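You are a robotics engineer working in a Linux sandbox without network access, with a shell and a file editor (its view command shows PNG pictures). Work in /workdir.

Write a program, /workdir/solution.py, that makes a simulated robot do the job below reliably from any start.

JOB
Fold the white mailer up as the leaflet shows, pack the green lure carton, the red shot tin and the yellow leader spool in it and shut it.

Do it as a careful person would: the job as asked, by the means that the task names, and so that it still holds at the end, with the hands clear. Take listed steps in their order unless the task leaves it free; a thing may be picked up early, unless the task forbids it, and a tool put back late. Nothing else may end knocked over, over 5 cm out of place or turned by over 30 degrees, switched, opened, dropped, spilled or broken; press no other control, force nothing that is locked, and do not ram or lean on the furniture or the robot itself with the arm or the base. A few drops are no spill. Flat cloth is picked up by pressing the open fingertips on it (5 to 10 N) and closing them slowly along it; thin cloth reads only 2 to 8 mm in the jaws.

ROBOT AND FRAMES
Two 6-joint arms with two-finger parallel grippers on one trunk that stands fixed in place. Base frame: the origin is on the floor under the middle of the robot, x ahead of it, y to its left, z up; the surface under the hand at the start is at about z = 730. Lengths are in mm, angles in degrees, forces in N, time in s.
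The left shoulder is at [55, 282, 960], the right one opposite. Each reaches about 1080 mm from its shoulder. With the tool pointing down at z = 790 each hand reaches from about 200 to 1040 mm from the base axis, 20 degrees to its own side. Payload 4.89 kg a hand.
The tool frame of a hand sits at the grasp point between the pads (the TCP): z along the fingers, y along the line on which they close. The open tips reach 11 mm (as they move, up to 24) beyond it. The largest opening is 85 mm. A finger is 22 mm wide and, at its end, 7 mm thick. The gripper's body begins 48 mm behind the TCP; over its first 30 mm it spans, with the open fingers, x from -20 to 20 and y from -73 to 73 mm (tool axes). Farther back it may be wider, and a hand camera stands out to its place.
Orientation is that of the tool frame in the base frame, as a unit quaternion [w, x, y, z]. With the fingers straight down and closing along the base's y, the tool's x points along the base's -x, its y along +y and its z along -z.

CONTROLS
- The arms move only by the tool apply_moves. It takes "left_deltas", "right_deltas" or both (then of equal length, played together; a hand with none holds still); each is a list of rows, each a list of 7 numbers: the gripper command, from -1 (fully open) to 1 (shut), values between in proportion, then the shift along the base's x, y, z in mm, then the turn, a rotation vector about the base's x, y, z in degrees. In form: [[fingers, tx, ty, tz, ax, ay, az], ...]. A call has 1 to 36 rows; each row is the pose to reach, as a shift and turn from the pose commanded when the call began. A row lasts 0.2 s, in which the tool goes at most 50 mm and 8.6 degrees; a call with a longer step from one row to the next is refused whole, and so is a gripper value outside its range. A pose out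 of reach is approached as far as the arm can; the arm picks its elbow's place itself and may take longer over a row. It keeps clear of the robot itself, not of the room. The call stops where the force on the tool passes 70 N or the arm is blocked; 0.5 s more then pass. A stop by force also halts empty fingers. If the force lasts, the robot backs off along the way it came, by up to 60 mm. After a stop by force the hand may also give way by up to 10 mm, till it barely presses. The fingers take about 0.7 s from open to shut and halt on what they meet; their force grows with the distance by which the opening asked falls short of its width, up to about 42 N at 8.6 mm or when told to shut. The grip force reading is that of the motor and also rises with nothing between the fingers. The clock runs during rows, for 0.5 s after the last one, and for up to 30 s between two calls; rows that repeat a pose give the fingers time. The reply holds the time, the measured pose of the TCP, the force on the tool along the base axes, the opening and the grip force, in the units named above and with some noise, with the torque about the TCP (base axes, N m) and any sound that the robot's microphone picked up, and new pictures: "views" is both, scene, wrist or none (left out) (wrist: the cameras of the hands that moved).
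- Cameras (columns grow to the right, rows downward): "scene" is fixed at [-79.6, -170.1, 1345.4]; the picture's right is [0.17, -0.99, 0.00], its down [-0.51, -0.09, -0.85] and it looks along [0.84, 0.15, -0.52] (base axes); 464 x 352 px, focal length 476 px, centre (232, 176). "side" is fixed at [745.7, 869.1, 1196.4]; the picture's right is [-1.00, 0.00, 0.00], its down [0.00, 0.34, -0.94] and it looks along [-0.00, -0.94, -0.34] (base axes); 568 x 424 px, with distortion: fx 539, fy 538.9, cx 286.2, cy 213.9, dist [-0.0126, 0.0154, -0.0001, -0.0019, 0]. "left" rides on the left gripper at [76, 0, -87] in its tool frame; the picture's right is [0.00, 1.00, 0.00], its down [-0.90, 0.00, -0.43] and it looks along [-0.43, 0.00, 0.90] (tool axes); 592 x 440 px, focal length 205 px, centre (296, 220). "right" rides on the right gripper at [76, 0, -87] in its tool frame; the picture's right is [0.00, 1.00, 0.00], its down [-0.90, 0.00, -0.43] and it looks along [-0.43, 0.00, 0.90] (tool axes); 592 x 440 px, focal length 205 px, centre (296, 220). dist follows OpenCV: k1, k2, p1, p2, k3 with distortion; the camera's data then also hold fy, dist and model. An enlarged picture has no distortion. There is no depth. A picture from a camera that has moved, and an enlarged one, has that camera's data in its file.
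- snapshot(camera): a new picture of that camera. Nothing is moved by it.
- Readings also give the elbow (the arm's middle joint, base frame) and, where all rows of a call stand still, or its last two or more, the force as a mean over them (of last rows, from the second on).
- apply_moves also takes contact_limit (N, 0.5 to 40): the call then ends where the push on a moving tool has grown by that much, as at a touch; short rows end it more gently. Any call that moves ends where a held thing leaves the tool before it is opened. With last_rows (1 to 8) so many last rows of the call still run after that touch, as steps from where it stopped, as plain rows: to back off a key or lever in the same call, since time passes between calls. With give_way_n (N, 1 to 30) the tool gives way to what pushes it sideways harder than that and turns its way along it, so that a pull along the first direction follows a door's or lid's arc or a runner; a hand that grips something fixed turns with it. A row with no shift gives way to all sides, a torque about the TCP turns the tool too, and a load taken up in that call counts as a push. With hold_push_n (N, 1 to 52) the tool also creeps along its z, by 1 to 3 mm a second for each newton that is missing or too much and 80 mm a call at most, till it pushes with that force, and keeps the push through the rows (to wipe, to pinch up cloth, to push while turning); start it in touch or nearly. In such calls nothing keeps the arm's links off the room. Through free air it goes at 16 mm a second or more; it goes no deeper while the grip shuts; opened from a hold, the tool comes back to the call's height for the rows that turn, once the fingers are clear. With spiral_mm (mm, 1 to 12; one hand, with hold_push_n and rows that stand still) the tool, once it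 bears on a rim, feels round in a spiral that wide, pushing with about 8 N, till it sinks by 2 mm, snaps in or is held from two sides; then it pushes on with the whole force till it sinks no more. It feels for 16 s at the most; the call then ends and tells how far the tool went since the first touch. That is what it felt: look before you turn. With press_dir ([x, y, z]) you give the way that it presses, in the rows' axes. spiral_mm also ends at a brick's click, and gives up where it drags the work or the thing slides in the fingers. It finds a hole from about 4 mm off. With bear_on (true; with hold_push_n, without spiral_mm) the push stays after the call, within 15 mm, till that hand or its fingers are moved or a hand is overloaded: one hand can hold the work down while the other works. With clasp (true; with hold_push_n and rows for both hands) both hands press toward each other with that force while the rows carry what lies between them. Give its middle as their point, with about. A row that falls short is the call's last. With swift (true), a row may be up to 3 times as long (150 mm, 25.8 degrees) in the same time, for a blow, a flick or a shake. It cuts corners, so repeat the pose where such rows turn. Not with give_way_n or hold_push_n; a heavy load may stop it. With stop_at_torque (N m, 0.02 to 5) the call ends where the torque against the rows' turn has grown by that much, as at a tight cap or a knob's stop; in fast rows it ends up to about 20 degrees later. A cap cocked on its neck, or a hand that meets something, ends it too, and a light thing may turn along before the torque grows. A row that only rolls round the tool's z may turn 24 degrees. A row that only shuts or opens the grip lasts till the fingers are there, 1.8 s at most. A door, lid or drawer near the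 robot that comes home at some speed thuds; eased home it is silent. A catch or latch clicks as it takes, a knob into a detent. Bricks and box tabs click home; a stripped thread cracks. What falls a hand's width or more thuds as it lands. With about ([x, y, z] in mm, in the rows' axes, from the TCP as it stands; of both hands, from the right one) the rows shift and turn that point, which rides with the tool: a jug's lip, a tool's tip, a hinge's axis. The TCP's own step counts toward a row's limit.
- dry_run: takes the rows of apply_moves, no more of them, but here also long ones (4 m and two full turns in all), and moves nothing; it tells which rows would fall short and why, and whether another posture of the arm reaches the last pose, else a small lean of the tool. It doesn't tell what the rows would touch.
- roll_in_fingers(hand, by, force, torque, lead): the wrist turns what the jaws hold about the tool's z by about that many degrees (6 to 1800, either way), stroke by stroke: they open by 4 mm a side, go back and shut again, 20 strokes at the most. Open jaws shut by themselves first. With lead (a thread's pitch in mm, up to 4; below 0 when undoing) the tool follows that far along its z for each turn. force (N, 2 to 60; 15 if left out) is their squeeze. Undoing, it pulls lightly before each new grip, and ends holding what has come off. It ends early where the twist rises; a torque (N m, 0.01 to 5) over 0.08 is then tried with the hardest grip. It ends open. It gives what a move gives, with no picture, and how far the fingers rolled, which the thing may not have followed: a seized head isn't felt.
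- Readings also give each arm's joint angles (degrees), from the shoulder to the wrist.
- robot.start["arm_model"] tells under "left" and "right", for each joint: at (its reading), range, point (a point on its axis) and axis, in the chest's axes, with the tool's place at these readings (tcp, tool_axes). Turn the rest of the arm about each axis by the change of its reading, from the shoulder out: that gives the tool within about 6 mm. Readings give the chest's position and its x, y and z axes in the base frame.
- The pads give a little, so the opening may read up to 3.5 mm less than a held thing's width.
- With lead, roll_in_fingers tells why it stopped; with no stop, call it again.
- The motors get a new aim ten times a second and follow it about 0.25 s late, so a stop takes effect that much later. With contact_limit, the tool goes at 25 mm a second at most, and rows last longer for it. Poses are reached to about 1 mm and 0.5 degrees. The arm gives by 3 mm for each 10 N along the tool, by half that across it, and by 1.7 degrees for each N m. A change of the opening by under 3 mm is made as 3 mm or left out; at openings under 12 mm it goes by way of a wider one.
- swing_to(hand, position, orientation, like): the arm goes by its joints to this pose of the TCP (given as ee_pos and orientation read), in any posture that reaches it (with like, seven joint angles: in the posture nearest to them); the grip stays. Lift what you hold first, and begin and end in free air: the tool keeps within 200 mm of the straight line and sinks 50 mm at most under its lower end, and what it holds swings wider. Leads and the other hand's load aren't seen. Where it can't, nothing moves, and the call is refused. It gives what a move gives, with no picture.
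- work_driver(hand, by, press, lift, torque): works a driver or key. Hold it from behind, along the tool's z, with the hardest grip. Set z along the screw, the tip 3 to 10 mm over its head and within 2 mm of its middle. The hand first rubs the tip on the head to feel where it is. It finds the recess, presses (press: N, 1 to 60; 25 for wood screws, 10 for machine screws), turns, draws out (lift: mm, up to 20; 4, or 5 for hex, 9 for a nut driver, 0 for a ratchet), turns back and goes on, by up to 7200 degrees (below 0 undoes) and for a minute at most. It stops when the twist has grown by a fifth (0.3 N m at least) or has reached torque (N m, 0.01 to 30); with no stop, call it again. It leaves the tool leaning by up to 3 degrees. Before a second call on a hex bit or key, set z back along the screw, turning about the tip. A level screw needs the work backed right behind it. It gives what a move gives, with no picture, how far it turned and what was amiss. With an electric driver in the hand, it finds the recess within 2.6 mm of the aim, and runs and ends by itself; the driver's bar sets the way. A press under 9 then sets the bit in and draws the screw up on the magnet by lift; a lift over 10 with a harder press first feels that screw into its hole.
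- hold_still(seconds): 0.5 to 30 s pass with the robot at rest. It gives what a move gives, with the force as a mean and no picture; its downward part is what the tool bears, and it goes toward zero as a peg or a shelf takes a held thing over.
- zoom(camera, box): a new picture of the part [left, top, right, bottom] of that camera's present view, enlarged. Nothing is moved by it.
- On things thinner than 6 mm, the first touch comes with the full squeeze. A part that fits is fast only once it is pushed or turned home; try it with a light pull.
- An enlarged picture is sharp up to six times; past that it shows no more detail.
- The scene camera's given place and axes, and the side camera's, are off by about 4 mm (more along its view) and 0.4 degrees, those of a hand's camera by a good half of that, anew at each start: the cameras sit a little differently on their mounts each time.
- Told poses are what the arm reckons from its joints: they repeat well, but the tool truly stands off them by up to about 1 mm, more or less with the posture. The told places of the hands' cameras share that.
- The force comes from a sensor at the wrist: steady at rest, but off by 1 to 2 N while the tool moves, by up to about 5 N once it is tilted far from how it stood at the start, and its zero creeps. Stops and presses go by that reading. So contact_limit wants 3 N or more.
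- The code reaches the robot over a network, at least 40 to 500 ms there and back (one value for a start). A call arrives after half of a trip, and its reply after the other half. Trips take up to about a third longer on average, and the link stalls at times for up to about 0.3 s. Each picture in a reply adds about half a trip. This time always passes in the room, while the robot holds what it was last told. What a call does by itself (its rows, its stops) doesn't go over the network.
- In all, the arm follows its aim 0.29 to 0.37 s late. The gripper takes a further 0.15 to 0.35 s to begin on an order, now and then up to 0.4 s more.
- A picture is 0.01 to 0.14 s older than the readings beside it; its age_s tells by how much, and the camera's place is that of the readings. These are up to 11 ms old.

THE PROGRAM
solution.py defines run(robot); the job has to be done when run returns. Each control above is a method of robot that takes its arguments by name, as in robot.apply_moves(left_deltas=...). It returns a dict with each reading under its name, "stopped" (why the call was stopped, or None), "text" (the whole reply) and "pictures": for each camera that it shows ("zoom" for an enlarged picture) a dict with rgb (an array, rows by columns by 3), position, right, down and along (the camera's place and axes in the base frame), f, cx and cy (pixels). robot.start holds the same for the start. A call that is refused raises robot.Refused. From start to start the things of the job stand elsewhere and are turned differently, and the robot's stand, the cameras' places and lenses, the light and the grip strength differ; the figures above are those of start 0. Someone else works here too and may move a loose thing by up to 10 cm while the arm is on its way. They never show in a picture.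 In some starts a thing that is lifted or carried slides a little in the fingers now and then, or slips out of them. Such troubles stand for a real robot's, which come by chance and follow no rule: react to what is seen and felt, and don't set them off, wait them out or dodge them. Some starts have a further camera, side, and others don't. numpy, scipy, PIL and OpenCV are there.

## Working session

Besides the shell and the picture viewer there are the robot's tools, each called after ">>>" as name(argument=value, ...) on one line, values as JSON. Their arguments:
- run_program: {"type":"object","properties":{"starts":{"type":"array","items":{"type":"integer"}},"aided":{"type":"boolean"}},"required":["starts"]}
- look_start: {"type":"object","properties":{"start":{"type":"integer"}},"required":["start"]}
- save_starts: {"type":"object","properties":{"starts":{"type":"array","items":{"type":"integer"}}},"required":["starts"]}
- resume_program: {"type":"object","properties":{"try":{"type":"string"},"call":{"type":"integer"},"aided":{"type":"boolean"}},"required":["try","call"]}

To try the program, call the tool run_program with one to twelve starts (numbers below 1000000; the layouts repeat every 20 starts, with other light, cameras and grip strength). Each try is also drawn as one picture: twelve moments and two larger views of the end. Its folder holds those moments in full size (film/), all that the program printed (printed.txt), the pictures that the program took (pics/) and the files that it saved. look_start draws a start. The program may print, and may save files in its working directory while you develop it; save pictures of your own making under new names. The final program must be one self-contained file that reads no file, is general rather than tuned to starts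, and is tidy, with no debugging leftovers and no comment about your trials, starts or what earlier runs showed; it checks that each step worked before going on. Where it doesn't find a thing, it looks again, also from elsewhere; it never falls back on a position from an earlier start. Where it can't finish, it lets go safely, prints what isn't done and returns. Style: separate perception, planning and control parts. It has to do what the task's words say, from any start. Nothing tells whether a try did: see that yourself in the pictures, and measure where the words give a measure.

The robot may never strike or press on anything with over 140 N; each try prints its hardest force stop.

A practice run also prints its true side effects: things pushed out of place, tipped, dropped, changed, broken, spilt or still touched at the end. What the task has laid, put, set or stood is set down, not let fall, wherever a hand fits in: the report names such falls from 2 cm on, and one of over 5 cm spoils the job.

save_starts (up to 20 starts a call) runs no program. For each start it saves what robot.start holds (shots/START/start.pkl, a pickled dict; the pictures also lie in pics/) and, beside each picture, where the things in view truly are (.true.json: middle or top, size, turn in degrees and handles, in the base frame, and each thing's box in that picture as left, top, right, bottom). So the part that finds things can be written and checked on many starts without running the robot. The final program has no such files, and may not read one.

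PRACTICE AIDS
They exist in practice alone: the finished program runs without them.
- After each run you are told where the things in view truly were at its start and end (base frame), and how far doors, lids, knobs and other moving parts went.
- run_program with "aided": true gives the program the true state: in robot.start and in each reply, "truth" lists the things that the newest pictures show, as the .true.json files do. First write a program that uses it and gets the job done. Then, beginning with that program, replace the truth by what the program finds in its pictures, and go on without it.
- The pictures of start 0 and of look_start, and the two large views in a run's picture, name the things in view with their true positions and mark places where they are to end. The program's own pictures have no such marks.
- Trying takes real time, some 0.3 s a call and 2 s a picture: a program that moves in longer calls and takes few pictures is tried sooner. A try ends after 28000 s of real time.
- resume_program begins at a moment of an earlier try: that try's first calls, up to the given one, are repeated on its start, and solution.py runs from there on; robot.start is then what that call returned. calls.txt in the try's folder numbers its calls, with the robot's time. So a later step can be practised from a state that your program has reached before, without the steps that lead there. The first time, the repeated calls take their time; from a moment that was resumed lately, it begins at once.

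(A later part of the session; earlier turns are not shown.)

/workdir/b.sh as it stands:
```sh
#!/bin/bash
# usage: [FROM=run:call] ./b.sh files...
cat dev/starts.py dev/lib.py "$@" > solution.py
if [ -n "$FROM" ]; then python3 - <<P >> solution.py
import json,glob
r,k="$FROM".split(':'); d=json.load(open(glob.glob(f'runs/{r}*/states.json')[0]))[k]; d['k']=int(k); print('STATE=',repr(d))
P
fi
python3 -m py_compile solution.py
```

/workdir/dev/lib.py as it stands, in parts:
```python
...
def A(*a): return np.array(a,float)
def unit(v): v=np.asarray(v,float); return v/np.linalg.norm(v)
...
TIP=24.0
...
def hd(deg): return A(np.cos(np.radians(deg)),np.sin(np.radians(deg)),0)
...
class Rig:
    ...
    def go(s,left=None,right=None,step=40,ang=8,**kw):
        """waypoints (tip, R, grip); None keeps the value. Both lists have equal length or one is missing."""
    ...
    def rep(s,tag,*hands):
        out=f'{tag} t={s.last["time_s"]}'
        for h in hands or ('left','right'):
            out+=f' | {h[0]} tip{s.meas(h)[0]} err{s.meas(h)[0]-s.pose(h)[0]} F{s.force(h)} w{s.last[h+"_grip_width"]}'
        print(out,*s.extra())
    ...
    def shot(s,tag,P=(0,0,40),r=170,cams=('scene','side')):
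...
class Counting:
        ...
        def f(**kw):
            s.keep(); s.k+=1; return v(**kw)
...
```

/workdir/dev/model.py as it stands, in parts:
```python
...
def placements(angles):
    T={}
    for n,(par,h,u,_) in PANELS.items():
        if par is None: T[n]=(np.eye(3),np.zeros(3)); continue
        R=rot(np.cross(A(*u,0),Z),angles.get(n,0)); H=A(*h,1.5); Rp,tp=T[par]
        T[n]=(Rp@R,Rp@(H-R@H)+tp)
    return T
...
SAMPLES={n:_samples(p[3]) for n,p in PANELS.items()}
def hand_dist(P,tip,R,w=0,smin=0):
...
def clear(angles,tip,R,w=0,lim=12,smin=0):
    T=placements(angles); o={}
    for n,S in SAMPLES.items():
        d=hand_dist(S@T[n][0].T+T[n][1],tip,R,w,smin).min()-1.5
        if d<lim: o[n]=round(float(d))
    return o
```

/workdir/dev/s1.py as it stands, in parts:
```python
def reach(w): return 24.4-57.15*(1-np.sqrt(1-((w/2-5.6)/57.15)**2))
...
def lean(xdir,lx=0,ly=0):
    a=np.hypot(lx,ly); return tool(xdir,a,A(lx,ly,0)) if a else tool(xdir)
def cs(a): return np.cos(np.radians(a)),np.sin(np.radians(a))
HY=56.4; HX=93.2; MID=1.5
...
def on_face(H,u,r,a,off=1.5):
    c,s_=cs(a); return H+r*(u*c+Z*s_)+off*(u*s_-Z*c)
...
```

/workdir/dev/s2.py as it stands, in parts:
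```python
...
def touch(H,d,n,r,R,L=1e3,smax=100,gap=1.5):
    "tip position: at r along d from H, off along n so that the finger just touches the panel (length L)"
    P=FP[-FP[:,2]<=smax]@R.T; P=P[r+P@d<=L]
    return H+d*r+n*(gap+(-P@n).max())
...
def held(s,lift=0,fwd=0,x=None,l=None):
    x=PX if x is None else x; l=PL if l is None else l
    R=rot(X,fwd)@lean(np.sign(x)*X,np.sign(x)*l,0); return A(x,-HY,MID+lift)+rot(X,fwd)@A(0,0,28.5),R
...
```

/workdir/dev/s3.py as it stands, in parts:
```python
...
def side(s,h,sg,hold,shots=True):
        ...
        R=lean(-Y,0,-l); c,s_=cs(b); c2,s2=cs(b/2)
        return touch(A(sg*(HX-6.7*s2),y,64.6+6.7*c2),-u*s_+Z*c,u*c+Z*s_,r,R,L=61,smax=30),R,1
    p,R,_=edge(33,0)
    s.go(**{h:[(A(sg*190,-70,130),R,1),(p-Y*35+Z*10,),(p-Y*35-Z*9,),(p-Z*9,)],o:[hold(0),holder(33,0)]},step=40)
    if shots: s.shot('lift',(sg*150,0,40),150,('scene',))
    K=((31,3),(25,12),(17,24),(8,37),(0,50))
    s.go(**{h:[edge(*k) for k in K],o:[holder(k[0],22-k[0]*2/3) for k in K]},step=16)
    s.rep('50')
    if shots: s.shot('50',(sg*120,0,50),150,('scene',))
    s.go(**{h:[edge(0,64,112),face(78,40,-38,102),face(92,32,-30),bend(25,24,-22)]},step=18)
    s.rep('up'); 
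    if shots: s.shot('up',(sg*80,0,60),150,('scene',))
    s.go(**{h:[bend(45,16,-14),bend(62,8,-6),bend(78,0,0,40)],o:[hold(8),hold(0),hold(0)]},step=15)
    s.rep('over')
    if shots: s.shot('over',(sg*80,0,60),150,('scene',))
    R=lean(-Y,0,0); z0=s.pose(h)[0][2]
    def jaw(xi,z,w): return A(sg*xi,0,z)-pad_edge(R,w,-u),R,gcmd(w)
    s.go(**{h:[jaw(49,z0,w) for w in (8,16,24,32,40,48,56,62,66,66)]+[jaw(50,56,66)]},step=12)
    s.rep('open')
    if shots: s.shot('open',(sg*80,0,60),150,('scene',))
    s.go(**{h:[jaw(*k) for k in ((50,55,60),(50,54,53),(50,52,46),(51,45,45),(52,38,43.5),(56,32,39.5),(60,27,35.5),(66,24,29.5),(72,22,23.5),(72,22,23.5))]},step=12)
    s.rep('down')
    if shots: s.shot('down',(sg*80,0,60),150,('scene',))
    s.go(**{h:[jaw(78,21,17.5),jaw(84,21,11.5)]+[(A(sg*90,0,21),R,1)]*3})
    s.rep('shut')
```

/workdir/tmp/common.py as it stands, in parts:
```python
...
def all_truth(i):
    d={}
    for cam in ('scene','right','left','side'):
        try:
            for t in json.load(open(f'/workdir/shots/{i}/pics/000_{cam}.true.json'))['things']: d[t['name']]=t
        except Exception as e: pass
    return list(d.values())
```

```bash
cd /workdir
cat > tmp/t2.py <<'E'
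exec(open('dev/lib.py').read()); exec(open('dev/s1.py').read()); exec(open('dev/s2.py').read()); exec(open('dev/model.py').read())
def behind(ang,name,r,z,R,gap=1.5):
    "finger at radius r on the outer side of the ear, just touching"
    T=placements(ang); Rm,t=T[name]; e=1 if name[0]=='b' else -1
    S=SAMPLES[name]@Rm.T+t; n=-Rm[:,2]; n=unit(n*A(1,1,0))
    P=Rm@A(90+r,e*(HY+z),1.5)+t; P[2]=z
    for off in np.arange(70,0,-.5):
        if hand_dist(S,P+n*off,R).min()<gap: break
    return P+n*off
for xd,nm in ((-Y,'camfwd'),(X,'camout')):
  for lx,ly in ((0,-25),(8,-20),(8,-30),(12,-15),(12,-25)):
    R=lean(xd,lx,ly); o=[]
    for a,r in ((-45,42),(-25,42),(0,40),(30,38)):
        ang=dict(back=84,lid=-34,front=90,bearR=a)
        p=behind(ang,'bearR',r,30,R,5 if a<-20 else 1.5); c=clear(ang,p,R,lim=25); c.pop('bearR',0); c.pop('floor',0)
        o.append(f'{a}:{p[:2]} {c}')
    print(nm,lx,ly,*o)
E
python3 tmp/t2.py
```

```text
camfwd 0 -25 -45:[ 87.4 121.2] {'back': 17, 'lid': -21, 'tuck': 18, 'wingR': -21} -25:[110.7 114.3] {'back': 11, 'lid': -13, 'wingR': -21} 0:[130. 100.] {'back': 5, 'lid': 0, 'wingR': -13} 30:[138.2  67. ] {'back': 21, 'lid': 23, 'fearR': 17, 'wingR': 11, 'outerR': 22}
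camfwd 8 -20 -45:[ 91.7 116.9] {'back': 18, 'lid': -18, 'tuck': 20, 'wingR': -20} -25:[115.3 104.4] {'back': 8, 'lid': -4, 'wingR': -19} 0:[130.  85.] {'back': 18, 'lid': 14, 'wingR': -5} 30:[135.7  62.7] {'wingR': 14, 'outerR': 22}
camfwd 8 -30 -45:[ 79.3 129.3] {'back': 19, 'lid': -20, 'tuck': 21, 'wingR': -21} -25:[108.3 119.3] {'back': 11, 'lid': -9, 'wingR': -21} 0:[130.  103.5] {'back': 11, 'lid': 10, 'fearR': 24, 'wingR': -10} 30:[138.   66.6] {'fearR': 13, 'wingR': 20, 'outerR': 21, 'topR': 24}
camfwd 12 -15 -45:[ 97.4 111.3] {'back': 17, 'lid': -13, 'tuck': 24, 'wingR': -21} -25:[116. 103.] {'back': 14, 'lid': -2, 'wingR': -20} 0:[130.   81.5] {'back': 23, 'lid': 18, 'wingR': -4} 30:[134.   59.7] {'wingR': 14, 'outerR': 23}
camfwd 12 -25 -45:[ 82.5 126.1] {'back': 22, 'lid': -21, 'tuck': 19, 'wingR': -21} -25:[110.7 114.3] {'back': 12, 'lid': -5, 'wingR': -20} 0:[130.   87.5] {'back': 20, 'lid': 20, 'fearR': 23, 'wingR': -3} 30:[136.2  63.6] {'fearR': 24, 'wingR': 20, 'outerR': 21}
camout 0 -25 -45:[ 76.4 132.1] {'back': 3, 'lid': -19, 'tuck': 5, 'wingR': -15} -25:[101.7 133.3] {'back': 3, 'lid': -2, 'tuck': 7, 'wingR': -21} 0:[130.  113.5] {'back': 19, 'lid': 16, 'wingR': -21} 30:[138.5  67.4] {'wingR': 6, 'outerR': 25}
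camout 8 -20 -45:[ 78.6 130. ] {'back': 7, 'lid': -15, 'tuck': 3, 'wingR': -20} -25:[107.1 122. ] {'back': 7, 'lid': 7, 'tuck': 24, 'wingR': -21} 0:[130.  87.] {'wingR': -10} 30:[136.   63.1] {'wingR': 7, 'outerR': 23}
camout 8 -30 -45:[ 70.1 138.4] {'back': -3, 'lid': -20, 'tuck': 2, 'wingR': -20} -25:[ 98.3 140.6] {'back': 0, 'lid': 3, 'tuck': 16, 'wingR': -19} 0:[130.  126.5] {'lid': 21, 'wingR': -15} 30:[138.   66.6] {'wingR': 15, 'outerR': 23, 'topR': 24}
camout 12 -15 -45:[ 88.5 120.1] {'back': 10, 'lid': -4, 'tuck': 12, 'wingR': -20} -25:[115.3 104.4] {'back': 15, 'lid': 18, 'wingR': -21} 0:[130.   83.5] {'wingR': -11} 30:[134.5  60.5] {'wingR': 5, 'outerR': 23}
camout 12 -25 -45:[ 70.1 138.4] {'back': 2, 'lid': -18, 'tuck': 5, 'wingR': -21} -25:[ 99.  139.2] {'back': 7, 'lid': 3, 'tuck': 19, 'wingR': -21} 0:[130.   89.5] {'wingR': -7} 30:[136.2  63.6] {'wingR': 14, 'outerR': 22, 'topR': 24}
```

```bash
cd /workdir && cat > tmp/t2.py <<'E'
exec(open('dev/lib.py').read()); exec(open('dev/s1.py').read()); exec(open('dev/s2.py').read()); exec(open('dev/model.py').read())
def world(ang):
    T=placements(ang); return {n:S@T[n][0].T+T[n][1] for n,S in SAMPLES.items()},T
def behind(W,T,name,r,z,R,gap=1.5):
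    Rm,t=T[name]; e=1 if name[0]=='b' else -1
    S=W[name]; n=unit(-Rm[:,2]*A(1,1,0))
    P=Rm@A(90+r,e*(HY+z),1.5)+t; P[2]=z
    for off in np.arange(45,0,-1.):
        if hand_dist(S,P+n*off,R).min()<gap+1.5: break
    return P+n*off
import itertools
for lid in (-34,-45):
 for a in (-20,):
  ang=dict(back=84,lid=lid,front=90,bearR=a); W,T=world(ang); O=np.vstack([W[k] for k in ('wingR','lid','back','tuck')]); O=O[O[:,0]>30]
  for lx in (0,10,18,27):
    res=[]
    for yaw,ly,r,z in itertools.product((0,-30,-60,-90,-120,-150),(-10,-20,-30,-40,-50),(46,52),(32,39)):
        R=lean(hd(yaw),lx,ly); p=behind(W,T,'bearR',r,z,R,4); c=hand_dist(O,p,R).min()-1.5
        res.append((round(c),yaw,ly,r,z,tuple(np.round(p[:2]).astype(int).tolist())))
    print(lid,a,'lx',lx,[x for x in sorted(res)[::-1] if x[4]==39][:3],[x for x in sorted(res)[::-1] if x[4]==32][:2])
E
time python3 tmp/t2.py
```

```text
-34 -20 lx 0 [(-10, -60, -50, 52, 39, (123, 120)), (-10, -90, -30, 52, 39, (130, 102)), (-10, -90, -30, 46, 39, (124, 102))] [(-7, -60, -50, 52, 32, (123, 120)), (-8, -60, -50, 46, 32, (118, 118))]
-34 -20 lx 10 [(-5, -30, -50, 52, 39, (123, 120)), (-6, -60, -50, 52, 39, (123, 120)), (-8, -30, -30, 52, 39, (128, 108))] [(-2, -30, -50, 52, 32, (123, 120)), (-3, -60, -50, 52, 32, (123, 120))]
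-34 -20 lx 18 [(3, -30, -50, 52, 39, (123, 120)), (0, -30, -30, 52, 39, (128, 108)), (-1, -30, -50, 46, 39, (118, 118))] [(7, -30, -50, 52, 32, (123, 120)), (3, -30, -50, 46, 32, (118, 118))]
-34 -20 lx 27 [(11, -30, -50, 52, 39, (123, 120)), (9, -30, -40, 52, 39, (125, 115)), (8, -30, -50, 46, 39, (118, 118))] [(16, -30, -50, 52, 32, (123, 120)), (12, -30, -50, 46, 32, (118, 118))]
-45 -20 lx 0 [(-4, -90, -30, 52, 39, (130, 102)), (-5, -90, -30, 46, 39, (124, 102)), (-6, -90, -20, 52, 39, (132, 98))] [(-7, -60, -50, 52, 32, (123, 120)), (-9, -30, -50, 52, 32, (123, 120))]
-45 -20 lx 10 [(-3, -90, -30, 52, 39, (130, 102)), (-4, -90, -30, 46, 39, (124, 101)), (-5, -30, -50, 52, 39, (123, 120))] [(-3, -30, -50, 52, 32, (123, 120)), (-3, -60, -50, 52, 32, (123, 120))]
-45 -20 lx 18 [(0, -30, -50, 52, 39, (123, 120)), (-1, -30, -30, 52, 39, (128, 108)), (-1, -90, -30, 52, 39, (130, 102))] [(4, -30, -50, 52, 32, (123, 120)), (1, -30, -50, 46, 32, (118, 118))]
-45 -20 lx 27 [(8, -30, -50, 52, 39, (123, 120)), (6, -30, -40, 52, 39, (125, 115)), (5, -30, -30, 52, 39, (128, 109))] [(13, -30, -50, 52, 32, (123, 120)), (9, -30, -50, 46, 32, (118, 118))]
real	0m4.271s
user	0m4.250s
sys	0m0.048s
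```

```bash
cd /workdir && cat tmp/common.py tmp/o4.py; python3 - <<'E'
import sys; sys.path.insert(0,'tmp'); from common import *
names=set()
for i in range(20):
    for t in all_truth(i):
        if not t['name'].startswith('white'): names.add(t['name'])
print(names)
for t in all_truth(4):
    if not t['name'].startswith('white mailer '): print(t)
E
```

```text
import pickle, json, numpy as np, cv2
from PIL import Image
def load_pic(path):
    c=json.load(open(path.replace('.png','.json')))
    c={k:(np.array(v) if isinstance(v,list) else v) for k,v in c.items()}
    c['rgb']=np.array(Image.open(path).convert('RGB'))
    return c
def project(c,P):
    d=P-c['position']
    z=d@c['along']; x=d@c['right']/z; y=d@c['down']/z
    if 'dist' in c:
        k1,k2,p1,p2,k3=c['dist']; r2=x*x+y*y; g=1+k1*r2+k2*r2*r2+k3*r2**3
        x,y=x*g+2*p1*x*y+p2*(r2+2*x*x), y*g+p1*(r2+2*y*y)+2*p2*x*y
    u=c['cx']+c['f']*x; v=c['cy']+c.get('fy',c['f'])*y
    u=np.where(z>1,u,-1e4)
    return u,v
def frame_from_truth(things):
    loc={'white mailer':(0,0),'white mailer lid':(0,174.5),'white mailer back wall':(0,88.3),'white mailer front wall':(0,-88.3),'white mailer tuck flap':(0,257.5),'white mailer right outer wall':(125,0),'white mailer left outer wall':(-125,0),'white mailer right inner wall':(194.5,0),'white mailer left inner wall':(-194.5,0),'white mailer right wall top':(160,0),'white mailer left wall top':(-160,0)}
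    d={t['name']:t for t in things}
    A=np.array([loc[n] for n in loc if n in d]);B=np.array([d[n]['centre'][:2] for n in loc if n in d])
    a=A-A.mean(0);b=B-B.mean(0)
    th=np.arctan2((a[:,0]*b[:,1]-a[:,1]*b[:,0]).sum(),(a*b).sum())
    R=np.array([[np.cos(th),-np.sin(th)],[np.sin(th),np.cos(th)]])
    return B.mean(0)-R@A.mean(0),th
def ortho(c,o,th,x0,x1,y0,y1,z,s):
    xs=x0+(np.arange(int((x1-x0)*s))+.5)/s; ys=y1-(np.arange(int((y1-y0)*s))+.5)/s
    X,Y=np.meshgrid(xs,ys)
    P=np.stack([o[0]+X*np.cos(th)-Y*np.sin(th),o[1]+X*np.sin(th)+Y*np.cos(th),np.full_like(X,z)],-1)
    u,v=project(c,P)
    return cv2.remap(c['rgb'],(u-.5).astype(np.float32),(v-.5).astype(np.float32),cv2.INTER_LINEAR)
def all_truth(i):
    d={}
    for cam in ('scene','right','left','side'):
        try:
            for t in json.load(open(f'/workdir/shots/{i}/pics/000_{cam}.true.json'))['things']: d[t['name']]=t
        except Exception as e: pass
    return list(d.values())
import sys; sys.path.insert(0,'tmp'); from common import *
tiles=[]
for i in range(20):
    T=all_truth(i); o,th=frame_from_truth(T); R=np.array([[np.cos(th),-np.sin(th)],[np.sin(th),np.cos(th)]])
    c=load_pic(f'shots/{i}/pics/000_scene.png'); s=.42; x0,x1,y0,y1=-560,480,-330,420
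    im=ortho(c,o,th,x0,x1,y0,y1,730,s)
    for cam in ('left','right'):
        c2=load_pic(f'shots/{i}/pics/000_{cam}.png'); im2=ortho(c2,o,th,x0,x1,y0,y1,730,s); m=im.sum(2)==0; im[m]=im2[m]
    px=lambda p:(int((p[0]-x0)*s),int((y1-p[1])*s))
    for g in range(-500,500,100):
        for h in range(-300,500,100): cv2.circle(im,px((g,h)),1,(0,255,255),-1)
    cv2.circle(im,px((0,0)),3,(255,0,0),-1)
    cv2.putText(im,f'{i} {np.degrees(th):.0f}',(4,18),0,.6,(255,255,0),2); tiles.append(im)
Image.fromarray(np.vstack([np.hstack(tiles[i:i+4]) for i in range(0,20,4)])).save('tmp/o.jpg',quality=85)
{'yellow leader spool', 'red lead boot', 'red shot tin', 'reel foot', 'leaflet', 'green lure carton'}
{'name': 'white mailer', 'centre': [490.0, -194.0, 731.0], 'size': [186.0, 113.0, 3.0], 'yaw': -138.0, 'tilt': 0, 'foot_top_z': [730.0, 733.0], 'box': [299, 233, 378, 257]}
{'name': 'green lure carton', 'centre': [621.0, 53.0, 738.0], 'size': [105.0, 36.0, 17.0], 'yaw': -7.0, 'tilt': 0, 'foot_top_z': [730.0, 747.0], 'box': [265, 267, 313, 282]}
{'name': 'red shot tin', 'centre': [790.0, 111.0, 738.0], 'size': [64.0, 44.0, 16.0], 'yaw': -151.0, 'tilt': 0, 'foot_top_z': [730.0, 746.0], 'box': [194, 275, 228, 292]}
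{'name': 'yellow leader spool', 'centre': [735.0, 223.0, 738.0], 'size': [52.0, 52.0, 16.0], 'yaw': 47.0, 'tilt': 0, 'foot_top_z': [730.0, 746.0], 'box': [218, 295, 245, 313]}
{'name': 'reel foot', 'centre': [911.0, -532.0, 766.0], 'size': [68.0, 22.0, 56.0], 'yaw': 45.0, 'tilt': 0, 'foot_top_z': [738.0, 794.0]}
{'name': 'leaflet', 'centre': [970.0, -270.0, 863.0], 'size': [420.0, 193.0, 265.0], 'yaw': 45.0, 'tilt': 0, 'foot_top_z': [730.0, 995.0], 'box': [85, 138, 236, 230]}
{'name': 'red lead boot', 'centre': [740.0, -688.0, 754.0], 'size': [26.0, 16.0, 32.0], 'yaw': -45.0, 'tilt': 0, 'foot_top_z': [738.0, 770.0], 'box': [254, 192, 261, 201]}
```

View /workdir/tmp/o.jpg

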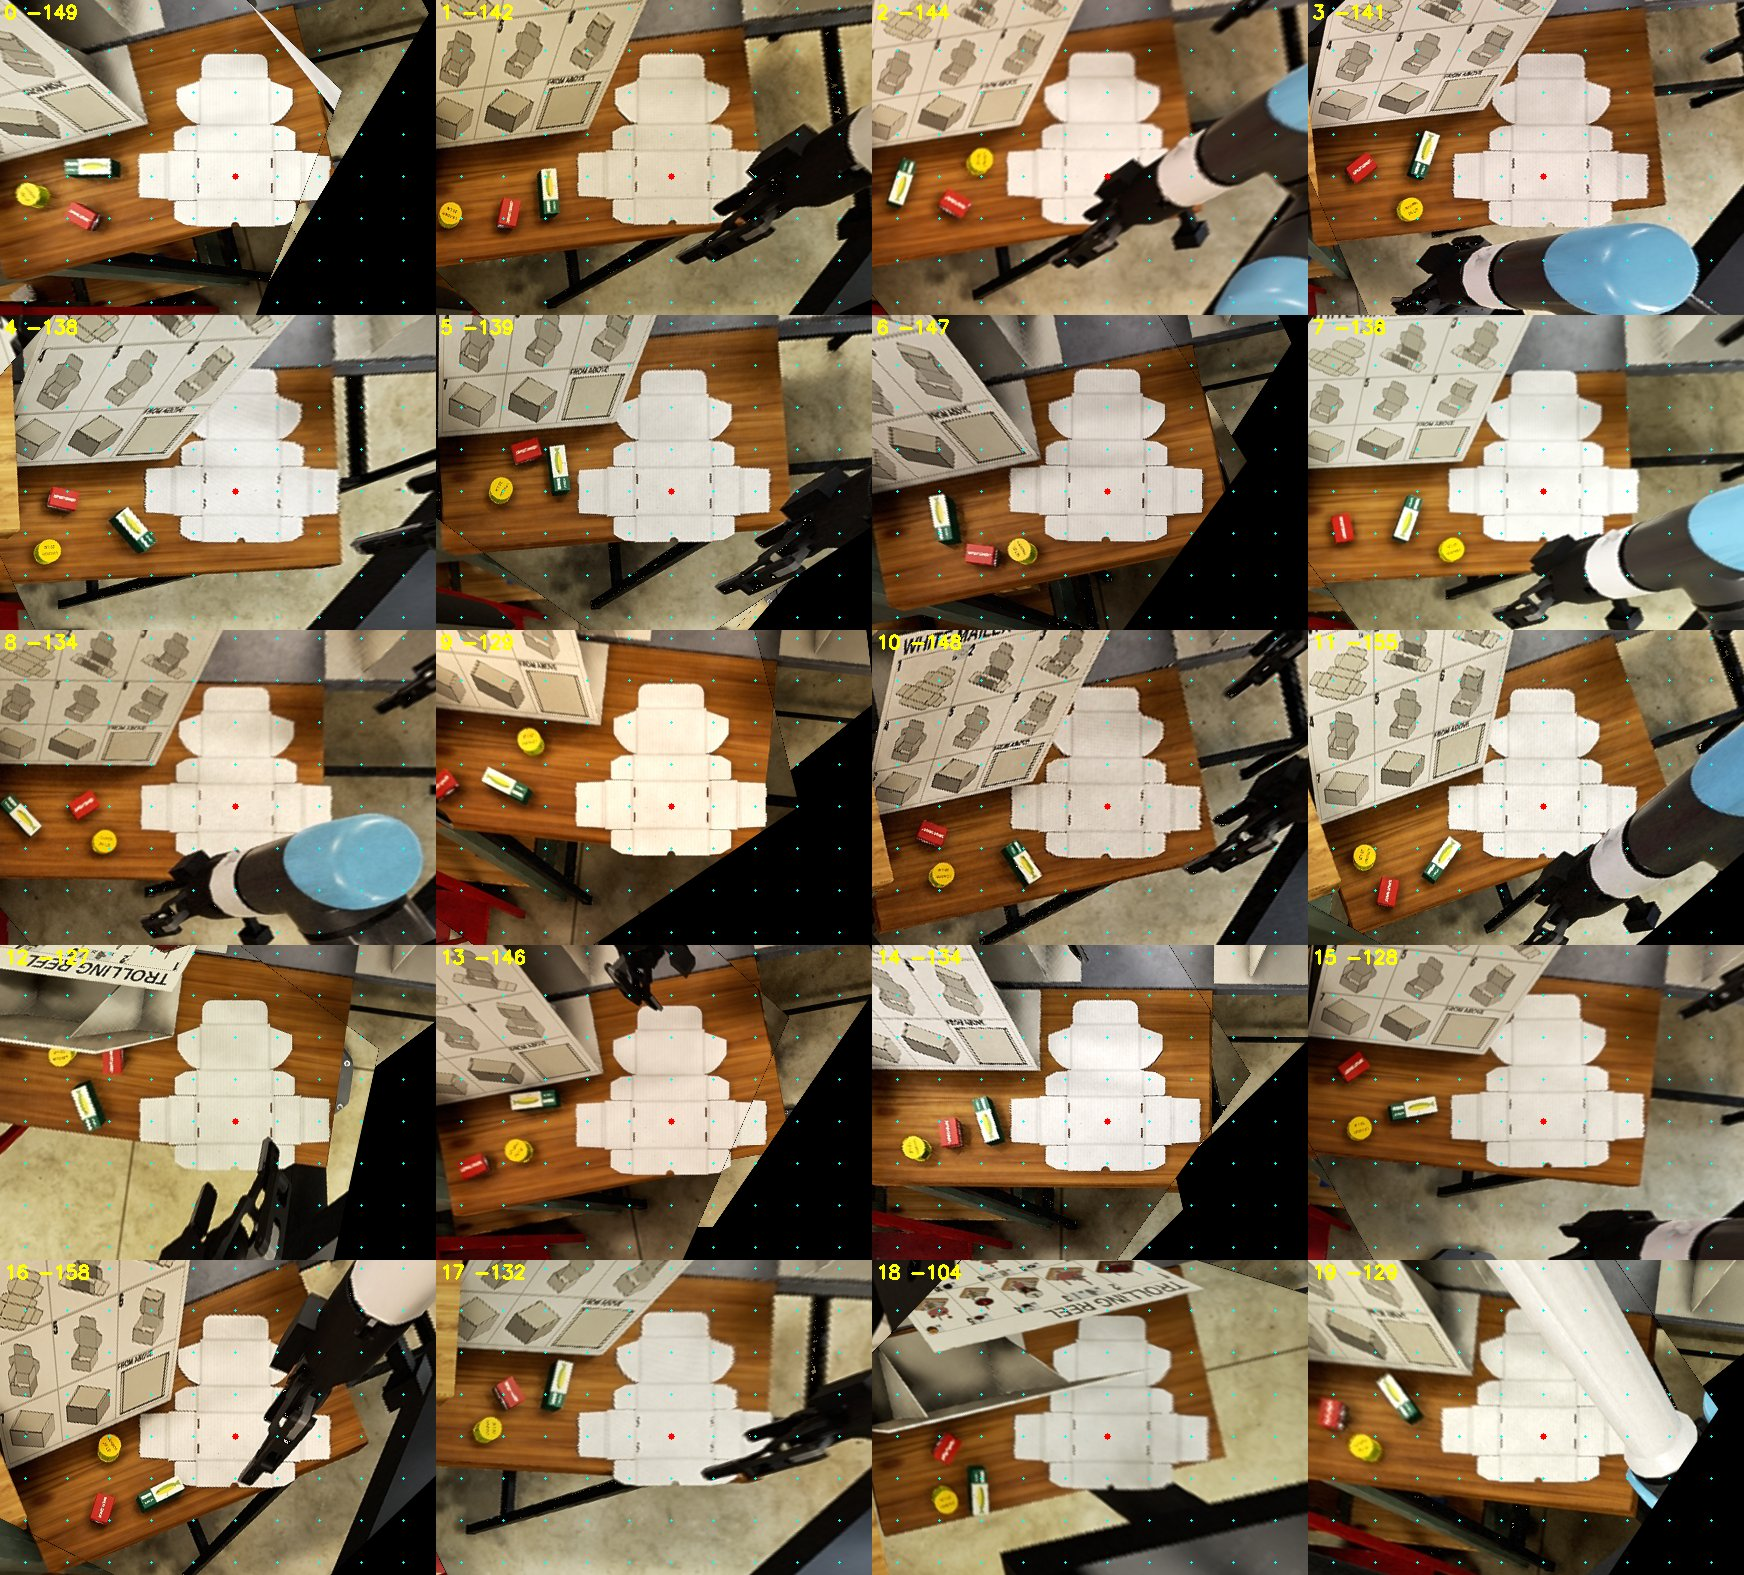

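```bash
cd /workdir && cat > tmp/t2.py <<'E'
exec(open('dev/lib.py').read()); exec(open('dev/s1.py').read()); exec(open('dev/s2.py').read()); exec(open('dev/model.py').read())
def world(ang):
    T=placements(ang); return {n:S@T[n][0].T+T[n][1] for n,S in SAMPLES.items()},T
def behind(W,T,name,r,z,R,w,gap=1.5):
    Rm,t=T[name]; e=1 if name[0]=='b' else -1
    S=W[name]; n=unit(-Rm[:,2]*A(1,1,0))
    P=Rm@A(90+r,e*(HY+z),1.5)+t; P[2]=z
    sgn=np.sign(R[:,1]@A(-1,1,0)); d=R[:,2]*(reach(w)-TIP)+R[:,1]*sgn*(w/2+3)
    P=P-d
    ok=[off for off in np.arange(45,0,-1.) if hand_dist(S,P+n*off,R,w).min()>gap+1.5]
    if not ok: return None,None
    return P+n*min(ok),P+n*min(ok)+d
import itertools
for back,a,lid in ((82,-12,-34),(85,-22,-34),(92,-43,-34)):
  ang=dict(back=back,lid=lid,front=90,bearR=a); W,T=world(ang); O=np.vstack([W[k] for k in ('wingR','lid','back','tuck','outerR','innerR','fearR')]); O=O[O[:,0]>30]
  for lx in (0,8,16):
    res=[]
    for yaw,ly,r,z in itertools.product((0,-20,-40,-60,-90),(0,-10,-20,-30),(44,),(32,)):
        R=lean(hd(yaw),lx,ly); p,f=behind(W,T,'bearR',r,z,R,85,4)
        if p is None: continue
        c=hand_dist(O,p,R,85).min()-1.5
        res.append((round(c),'yaw',yaw,'ly',ly,tuple(np.round(f[:2]).astype(int).tolist()),'wr',tuple(np.round((p-R[:,2]*266)[:2]).astype(int).tolist())))
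    print(back,a,'lx',lx,*sorted(res)[::-1][:3])
E
time python3 tmp/t2.py
```

```text
82 -12 lx 0 (-9, 'yaw', -40, 'ly', -20, (128, 95), 'wr', (98, -24)) (-10, 'yaw', -20, 'ly', -20, (128, 91), 'wr', (113, -35)) (-13, 'yaw', 0, 'ly', -10, (130, 85), 'wr', (130, -4))
82 -12 lx 8 (-3, 'yaw', -40, 'ly', -20, (128, 95), 'wr', (132, -24)) (-6, 'yaw', -20, 'ly', -20, (128, 91), 'wr', (146, -35)) (-7, 'yaw', -20, 'ly', -30, (127, 100), 'wr', (143, -63))
82 -12 lx 16 (7, 'yaw', -40, 'ly', -30, (127, 100), 'wr', (162, -57)) (4, 'yaw', -40, 'ly', -20, (128, 95), 'wr', (166, -24)) (0, 'yaw', -20, 'ly', -20, (128, 91), 'wr', (180, -35))
85 -22 lx 0 (-18, 'yaw', -20, 'ly', -20, (122, 97), 'wr', (107, -30)) (-18, 'yaw', -40, 'ly', -20, (121, 100), 'wr', (92, -20)) (-18, 'yaw', -60, 'ly', -10, (117, 109), 'wr', (157, 87))
85 -22 lx 8 (-13, 'yaw', -40, 'ly', -20, (121, 100), 'wr', (126, -20)) (-14, 'yaw', 0, 'ly', -20, (123, 94), 'wr', (157, -35)) (-14, 'yaw', -20, 'ly', -20, (122, 98), 'wr', (140, -29))
85 -22 lx 16 (-6, 'yaw', -40, 'ly', -20, (121, 101), 'wr', (159, -19)) (-7, 'yaw', -20, 'ly', -30, (120, 102), 'wr', (168, -60)) (-9, 'yaw', -20, 'ly', -20, (121, 99), 'wr', (173, -28))
92 -43 lx 0 (-14, 'yaw', -20, 'ly', -20, (97, 112), 'wr', (81, -14)) (-15, 'yaw', 0, 'ly', 0, (111, 97), 'wr', (111, 51)) (-15, 'yaw', -20, 'ly', 0, (111, 98), 'wr', (95, 55))
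92 -43 lx 8 (-9, 'yaw', -90, 'ly', 0, (110, 98), 'wr', (190, 98)) (-10, 'yaw', -60, 'ly', 0, (109, 99), 'wr', (183, 122)) (-15, 'yaw', 0, 'ly', 0, (111, 98), 'wr', (146, 52))
92 -43 lx 16 (-6, 'yaw', -90, 'ly', 0, (109, 100), 'wr', (222, 100)) (-9, 'yaw', -90, 'ly', -10, (100, 109), 'wr', (213, 67)) (-10, 'yaw', -60, 'ly', 0, (108, 101), 'wr', (215, 123))
real	0m3.975s
user	0m3.626s
sys	0m0.135s
```

```bash
cd /workdir && cat > tmp/t2.py <<'E'
exec(open('dev/lib.py').read()); exec(open('dev/s1.py').read()); exec(open('dev/s2.py').read()); exec(open('dev/model.py').read())
def world(ang):
    T=placements(ang); return {n:S@T[n][0].T+T[n][1] for n,S in SAMPLES.items()},T
def behind(W,T,name,r,z,R,gap=1.5):
    Rm,t=T[name]; e=1 if name[0]=='b' else -1
    S=W[name]; n=unit(-Rm[:,2]*A(1,1,0))
    P=Rm@A(90+r,e*(HY+z),1.5)+t; P[2]=z
    for off in np.arange(45,0,-1.):
        if hand_dist(S,P+n*off,R).min()<gap+1.5: break
    return P+n*off
import itertools
for back,a,lid in ((84,-18,-34),(92,-43,-34)):
  Ws=[world(dict(back=back-d,lid=lid-d*.4,wingR=-d*.6,front=90,bearR=a)) for d in range(0,30,2)]
  for lx in (0,10,15,22,30):
    res=[]
    for yaw,ly,r,z in itertools.product((0,-30,-60,-90),(-10,-20,-30),(46,),(33,)):
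        R=lean(hd(yaw),lx,ly)
        for k,(W,T) in enumerate(Ws):
            O=np.vstack([W[k] for k in ('wingR','lid','back','tuck')]); O=O[O[:,0]>30]
            p=behind(W,T,'bearR',r,z,R,5); c=hand_dist(O,p,R).min()-1.5
            if c>0: break
        res.append((2*k,'yaw',yaw,'ly',ly,tuple(np.round(p[:2]).astype(int).tolist())))
    print(back,a,'lx',lx,*sorted(res)[:4])
E
time python3 tmp/t2.py; grep -h -i "ROW\|RIW\|t=" runs/027*/printed.txt | cut -c1-220
```

```text
84 -18 lx 0 (28, 'yaw', -90, 'ly', -30, (120, 123)) (28, 'yaw', -90, 'ly', -20, (121, 119)) (28, 'yaw', -90, 'ly', -10, (122, 116)) (28, 'yaw', -60, 'ly', -30, (117, 129))
84 -18 lx 10 (12, 'yaw', -90, 'ly', -30, (122, 114)) (12, 'yaw', -90, 'ly', -20, (124, 109)) (16, 'yaw', -90, 'ly', -10, (125, 106)) (28, 'yaw', -60, 'ly', -30, (117, 129))
84 -18 lx 15 (12, 'yaw', -90, 'ly', -30, (122, 114)) (12, 'yaw', -90, 'ly', -20, (124, 109)) (14, 'yaw', -90, 'ly', -10, (125, 106)) (14, 'yaw', -60, 'ly', -30, (120, 121))
84 -18 lx 22 (10, 'yaw', -90, 'ly', -30, (123, 112)) (12, 'yaw', -90, 'ly', -20, (124, 108)) (12, 'yaw', -60, 'ly', -30, (120, 119)) (12, 'yaw', -60, 'ly', -20, (122, 113))
84 -18 lx 30 (0, 'yaw', -30, 'ly', -30, (120, 117)) (0, 'yaw', -30, 'ly', -20, (123, 106)) (0, 'yaw', -30, 'ly', -10, (124, 103)) (0, 'yaw', 0, 'ly', -30, (120, 117))
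92 -43 lx 0 (28, 'yaw', -90, 'ly', -30, (96, 126)) (28, 'yaw', -90, 'ly', -20, (100, 122)) (28, 'yaw', -90, 'ly', -10, (101, 121)) (28, 'yaw', -60, 'ly', -30, (91, 130))
92 -43 lx 10 (28, 'yaw', -90, 'ly', -30, (94, 128)) (28, 'yaw', -90, 'ly', -20, (98, 123)) (28, 'yaw', -90, 'ly', -10, (101, 121)) (28, 'yaw', -60, 'ly', -30, (91, 130))
92 -43 lx 15 (28, 'yaw', -90, 'ly', -30, (94, 128)) (28, 'yaw', -90, 'ly', -20, (98, 123)) (28, 'yaw', -90, 'ly', -10, (101, 121)) (28, 'yaw', -60, 'ly', -30, (91, 130))
92 -43 lx 22 (28, 'yaw', -90, 'ly', -30, (93, 128)) (28, 'yaw', -90, 'ly', -20, (98, 124)) (28, 'yaw', -90, 'ly', -10, (100, 122)) (28, 'yaw', -60, 'ly', -30, (91, 130))
92 -43 lx 30 (28, 'yaw', -90, 'ly', -30, (93, 129)) (28, 'yaw', -90, 'ly', -20, (97, 125)) (28, 'yaw', -90, 'ly', -10, (100, 122)) (28, 'yaw', -60, 'ly', -30, (91, 130))
50 t=83.9 | l tip[-30.6 -66.3  29.5] err[-0.6  0.7  1.6] F[ 0.5 -0.5  6. ] w3.2 | r tip[171.  -44.3  55.7] err[ 0.4 -0.1 -0.4] F[ 1.8 -1.2 -0.1] w0.0
    50 M[-2.2  1.9  2. ] yaw1 tilt0 BW=68 FW=68 LBE=-3 RBE=77 RFE=77 RIW=4 ROW=44 RWT=5
up t=87.3 | l tip[-30.4 -67.6  29.5] err[-0.4 -0.5  1.6] F[ 0.4 -1.6  5. ] w2.8 | r tip[ 85.8 -22.  114.1] err[ 0.5  0.  -0.4] F[ 1.1 -0.8 -0.4] w0.0
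    up M[-1.9  0.5  1. ] yaw-0 tilt0 BW=68 FW=68 LBE=-3 RBE=94 RFE=94 RIW=8 RLW=1 ROW=92 RWT=9
over t=90.4 | l tip[-30.1 -56.4  31.9] err[-0.1 -0.   1.9] F[ 2.  -0.6  5.5] w2.8 | r tip[50.4 -0.2 81.8] err[-0.  -0.2  0.9] F[-0.1 -1.1  2.3] w0.0
    over M[-1.9  0.5  2. ] yaw-0 tilt0 BW=68 FW=90 Lid=-27 RBE=100 RFE=90 RIW=13 RLW=1 ROW=90 RWT=59
open t=94.9 | l tip[-29.9 -56.6  31.8] err[ 0.1 -0.2  1.8] F[ 2.2 -1.9  5.1] w2.8 | r tip[82.7 -0.4 50.8] err[-0.3 -0.4  1.4] F[-0.4  0.9  3.5] w66.8
    open M[-1.9  0.5  1. ] yaw-0 tilt0 BW=68 FW=90 Lid=-27 RBE=89 RFE=89 RIW=56 RLW=1 ROW=87 RWT=53
down t=98.7 | l tip[-29.8 -56.6  31.8] err[ 0.2 -0.2  1.8] F[ 1.8 -0.5  3. ] w2.8 | r tip[77.   0.4 33.9] err[-6.7  0.4 11.8] F[-10.7  -0.7  26. ] w34.5
    down M[-1.9  0.5  1. ] yaw-0 tilt0 BW=69 FW=90 RBE=89 RFE=90 RIW=110 RLW=1 ROW=89 RWT=31
shut t=101.7 | l tip[-27.7 -56.2  31.6] err[2.3 0.2 1.6] F[7.8 0.6 4.7] w3.2 | r tip[80.   0.1 33.5] err[-10.    0.1  12.5] F[-20.1  -1.1  25.9] w33.5
    shut M[0.8 1.1 1. ] yaw-0 tilt0 BW=69 FW=89 RBE=89 RFE=90 RIW=111 RLW=1 ROW=90 RWT=30
free t=107.1 | l tip[-29.7 -55.8  31.8] err[0.3 0.6 1.8] F[0.5 0.2 3.2] w3.2 | r tip[170.5  -0.2 111. ] err[ 0.5 -0.2  0. ] F[-0.3  0.5  0. ] w40.5
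    free M[-1.1 -0.   2. ] yaw-0 tilt0 BW=70 FW=90 RBE=77 RFE=86 RIW=64 RLW=1 ROW=48 RWT=33
real	0m6.802s
user	0m6.270s
sys	0m0.190s
```

```bash
cd /workdir && cat > dev/s4.py <<'E'
def mirror(sg,x,y,z,yaw,lx,ly,g=1):
    return A(sg*x,y,z),lean(hd(yaw)*A(sg,1,1),sg*lx,ly),g
def ear_wp(e,a,r,z,yaw,lx,ly,gap=1.5,smax=None,wall=90):
    c,s_=cs(a); R=lean(hd(yaw),lx,ly); H=A(90,e*(HY+z*cs(wall)[0]),z)
    p=touch(H,A(c,-e*s_,0),A(s_,e*c,0),r,R,L=51,smax=smax or 54-z,gap=gap)
    return (round(p[0]),round(p[1]),z,yaw,lx,ly)
BACK_EAR=[ear_wp(1,*k,wall=84) for k in ((-25,48,30,-30,30,-18,6),(0,46,26,-30,30,-18),(30,44,20,-40,26,-16),(60,42,16,-55,20,-14),(90,40,12,-70,12,-12),(120,38,10,-85,6,-12),(145,38,10,-90,4,-12),(172,38,10,-90,4,-12))]
FRONT_EAR=[ear_wp(-1,*k) for k in ((-12,40,28,-90,5,0,6),(0,40,26,-90,5,0),(30,40,22,-90,5,0),(60,40,20,-90,5,0),(90,38,18,-90,5,0),(120,36,16,-90,5,4),(145,36,16,-90,5,10),(168,36,16,-90,5,12))]
def ears(s,h,sg,shots=True):
    M=lambda k,d=(0,0,0):mirror(sg,k[0]+d[0],k[1]+d[1],k[2]+d[2],*k[3:])
    s.go(**{h:[M(BACK_EAR[0],(42,0,10))]+[M(k) for k in BACK_EAR[:1]]},step=40)
    if shots: s.shot('ear0',(sg*90,50,60),170,('scene',))
    s.go(**{h:[M(k) for k in BACK_EAR[1:]]+[M(BACK_EAR[-1])]},step=22); s.rep('bear',h)
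    if shots: s.shot('bear',(sg*50,30,40),150,('scene',))
    s.go(**{h:[M(k) for k in BACK_EAR[-2:3:-1]]+[M((112,12,14,-90,8,-5)),M((122,0,75,-90,5,0)),M(FRONT_EAR[0],(0,0,47))]+[M(k) for k in FRONT_EAR]+[M(FRONT_EAR[-1])]},step=24); s.rep('fear',h)
    if shots: s.shot('fear',(sg*50,0,40),150,('scene',))
    s.go(**{h:[M(k) for k in FRONT_EAR[-2:3:-1]]+[M((115,-20,22,-90,5,0)),M((150,-50,90,-90,5,-10))]},step=30)
    if shots: s.shot('ears',(sg*50,0,40),150,('scene',))
E
cat > tmp/t3.py <<'E'
for f in ('lib','s1','s2','model','s4'): exec(open(f'dev/{f}.py').read())
for k,a in zip(BACK_EAR,(-18,0,30,60,90,120,145,172)): print(k,clear(dict(back=84,lid=-34,front=90,bearR=a),*mirror(1,*k)[:2],lim=15))
for k,a in zip(FRONT_EAR,(0,0,30,60,90,120,145,168)): print(k,clear(dict(back=84,lid=-34,front=90,bearR=92,fearR=a),*mirror(1,*k)[:2],lim=15))
E
python3 tmp/t3.py; cat dev/e2.py
```

```text
(120, 109, 30, -30, 30, -18) {'bearR': 7, 'wingR': 3}
(136, 78, 26, -30, 30, -18) {'bearR': -3}
(135, 48, 20, -40, 26, -16) {'bearR': -2, 'outerR': 11, 'topR': 15}
(123, 29, 16, -55, 20, -14) {'bearR': 0, 'outerR': 8}
(106, 18, 12, -70, 12, -12) {'floor': 12, 'bearR': 1, 'outerR': 6}
(89, 14, 10, -85, 6, -12) {'floor': 4, 'bearR': 3, 'outerR': 4}
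(70, 19, 10, -90, 4, -12) {'floor': 4, 'bearR': 4, 'outerR': 14}
(54, 39, 10, -90, 4, -12) {'floor': 4, 'back': 6, 'lid': 14, 'bearR': 1}
(125, -84, 28, -90, 5, 0) {'fearR': 13}
(130, -69, 26, -90, 5, 0) {'fearR': 0}
(133, -51, 22, -90, 5, 0) {'fearR': 0}
(125, -31, 20, -90, 5, 0) {'front': 10, 'fearR': 0}
(104, -18, 18, -90, 5, 0) {'fearR': 0, 'bearR': 13, 'outerR': 14}
(87, -17, 16, -90, 5, 4) {'floor': 12, 'fearR': 0, 'bearR': 6, 'outerR': 12}
(70, -22, 16, -90, 5, 10) {'floor': 11, 'fearR': 0, 'bearR': 5}
(58, -36, 16, -90, 5, 12) {'floor': 10, 'front': 8, 'fearR': 0}
import re
def main(s):
    r=s.robot; s.set_frame((0,0),0)
    for h,g in (('right',1),('left',-1)):
        for name,l,t in (('up',0,X),('to',45,-X),('out',40,-g*Y)):
          for z in (20,110):
            out=[]
            for y in (-100,0,100,200):
                ds=np.arange(400,-10,-15); R=tool(-X,l,t); rows=[]; p0,R0=s.cmd[h]
                for d in ds:
                    tip=A(d,g*y,0)+R[:,2]*266; tip[2]=z; p,Rb=s.to_base(tip,R)
                    rows.append([1.,*map(float,p-p0),*map(float,np.degrees(Rot.from_matrix(Rb@R0.T).as_rotvec()))])
                t_=r.dry_run(**{h+'_deltas':rows})['text']
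                m=re.search(r'rows? (\d+)',t_); w=re.search(r'\(row \d+: ([^;]*)',t_)
                out.append((y,int(ds[int(m.group(1))-1]) if m else None,w and w.group(1)[-12:]))
            print(h,name,z,*out)
        if h=='right': break
    s.go(right=[(A(450,-150,350),tool(-X),1),(A(450,-100,350),tool(Z*0+Y,55,X))],left=(A(560,420,350),tool(-X),1),step=45)
    s.tile('body',r.snapshot(camera='right')['pictures']['right']['rgb'])
```

```bash
cd /workdir && cat > dev/e1.py <<'E'
def main(s):
    H=A(25,HY,MID); u=Y
    W=lambda r,a,o,l:(on_face(H,u,r,a,o),lean(X,0,l))
    s.go(left=held(s,fwd=-3),ang=5); s.shot('knuckle',(0,0,70),200,('scene',)); s.go(left=held(s,fwd=0))
    s.go(right=[W(*k) for k in ((56,140,4,38),(55,120,6,44),(52,100,8,50),(46,80,14,58))]+[(A(110,110,30),lean(X,20,54)),(A(175,110,35),lean(hd(-15),30,30))],step=30); s.shot('rel',(0,0,70),200,('scene',))
    ears(s,'right',1)
    side(s,'right',1,lambda f:held(s,fwd=0),shots=False)
    s.shot('shut',(80,0,40),130)
E
sed -i "s/    if shots: s.shot('open'/    s.shot('open'/; s/    if shots: s.shot('down'/    s.shot('down'/;s/    if shots: s.shot('50'/    s.shot('50'/" dev/s3.py
FROM=028:23 ./b.sh dev/s1.py dev/s2.py dev/s3.py dev/s4.py dev/e1.py
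```

```text
(no output)
```

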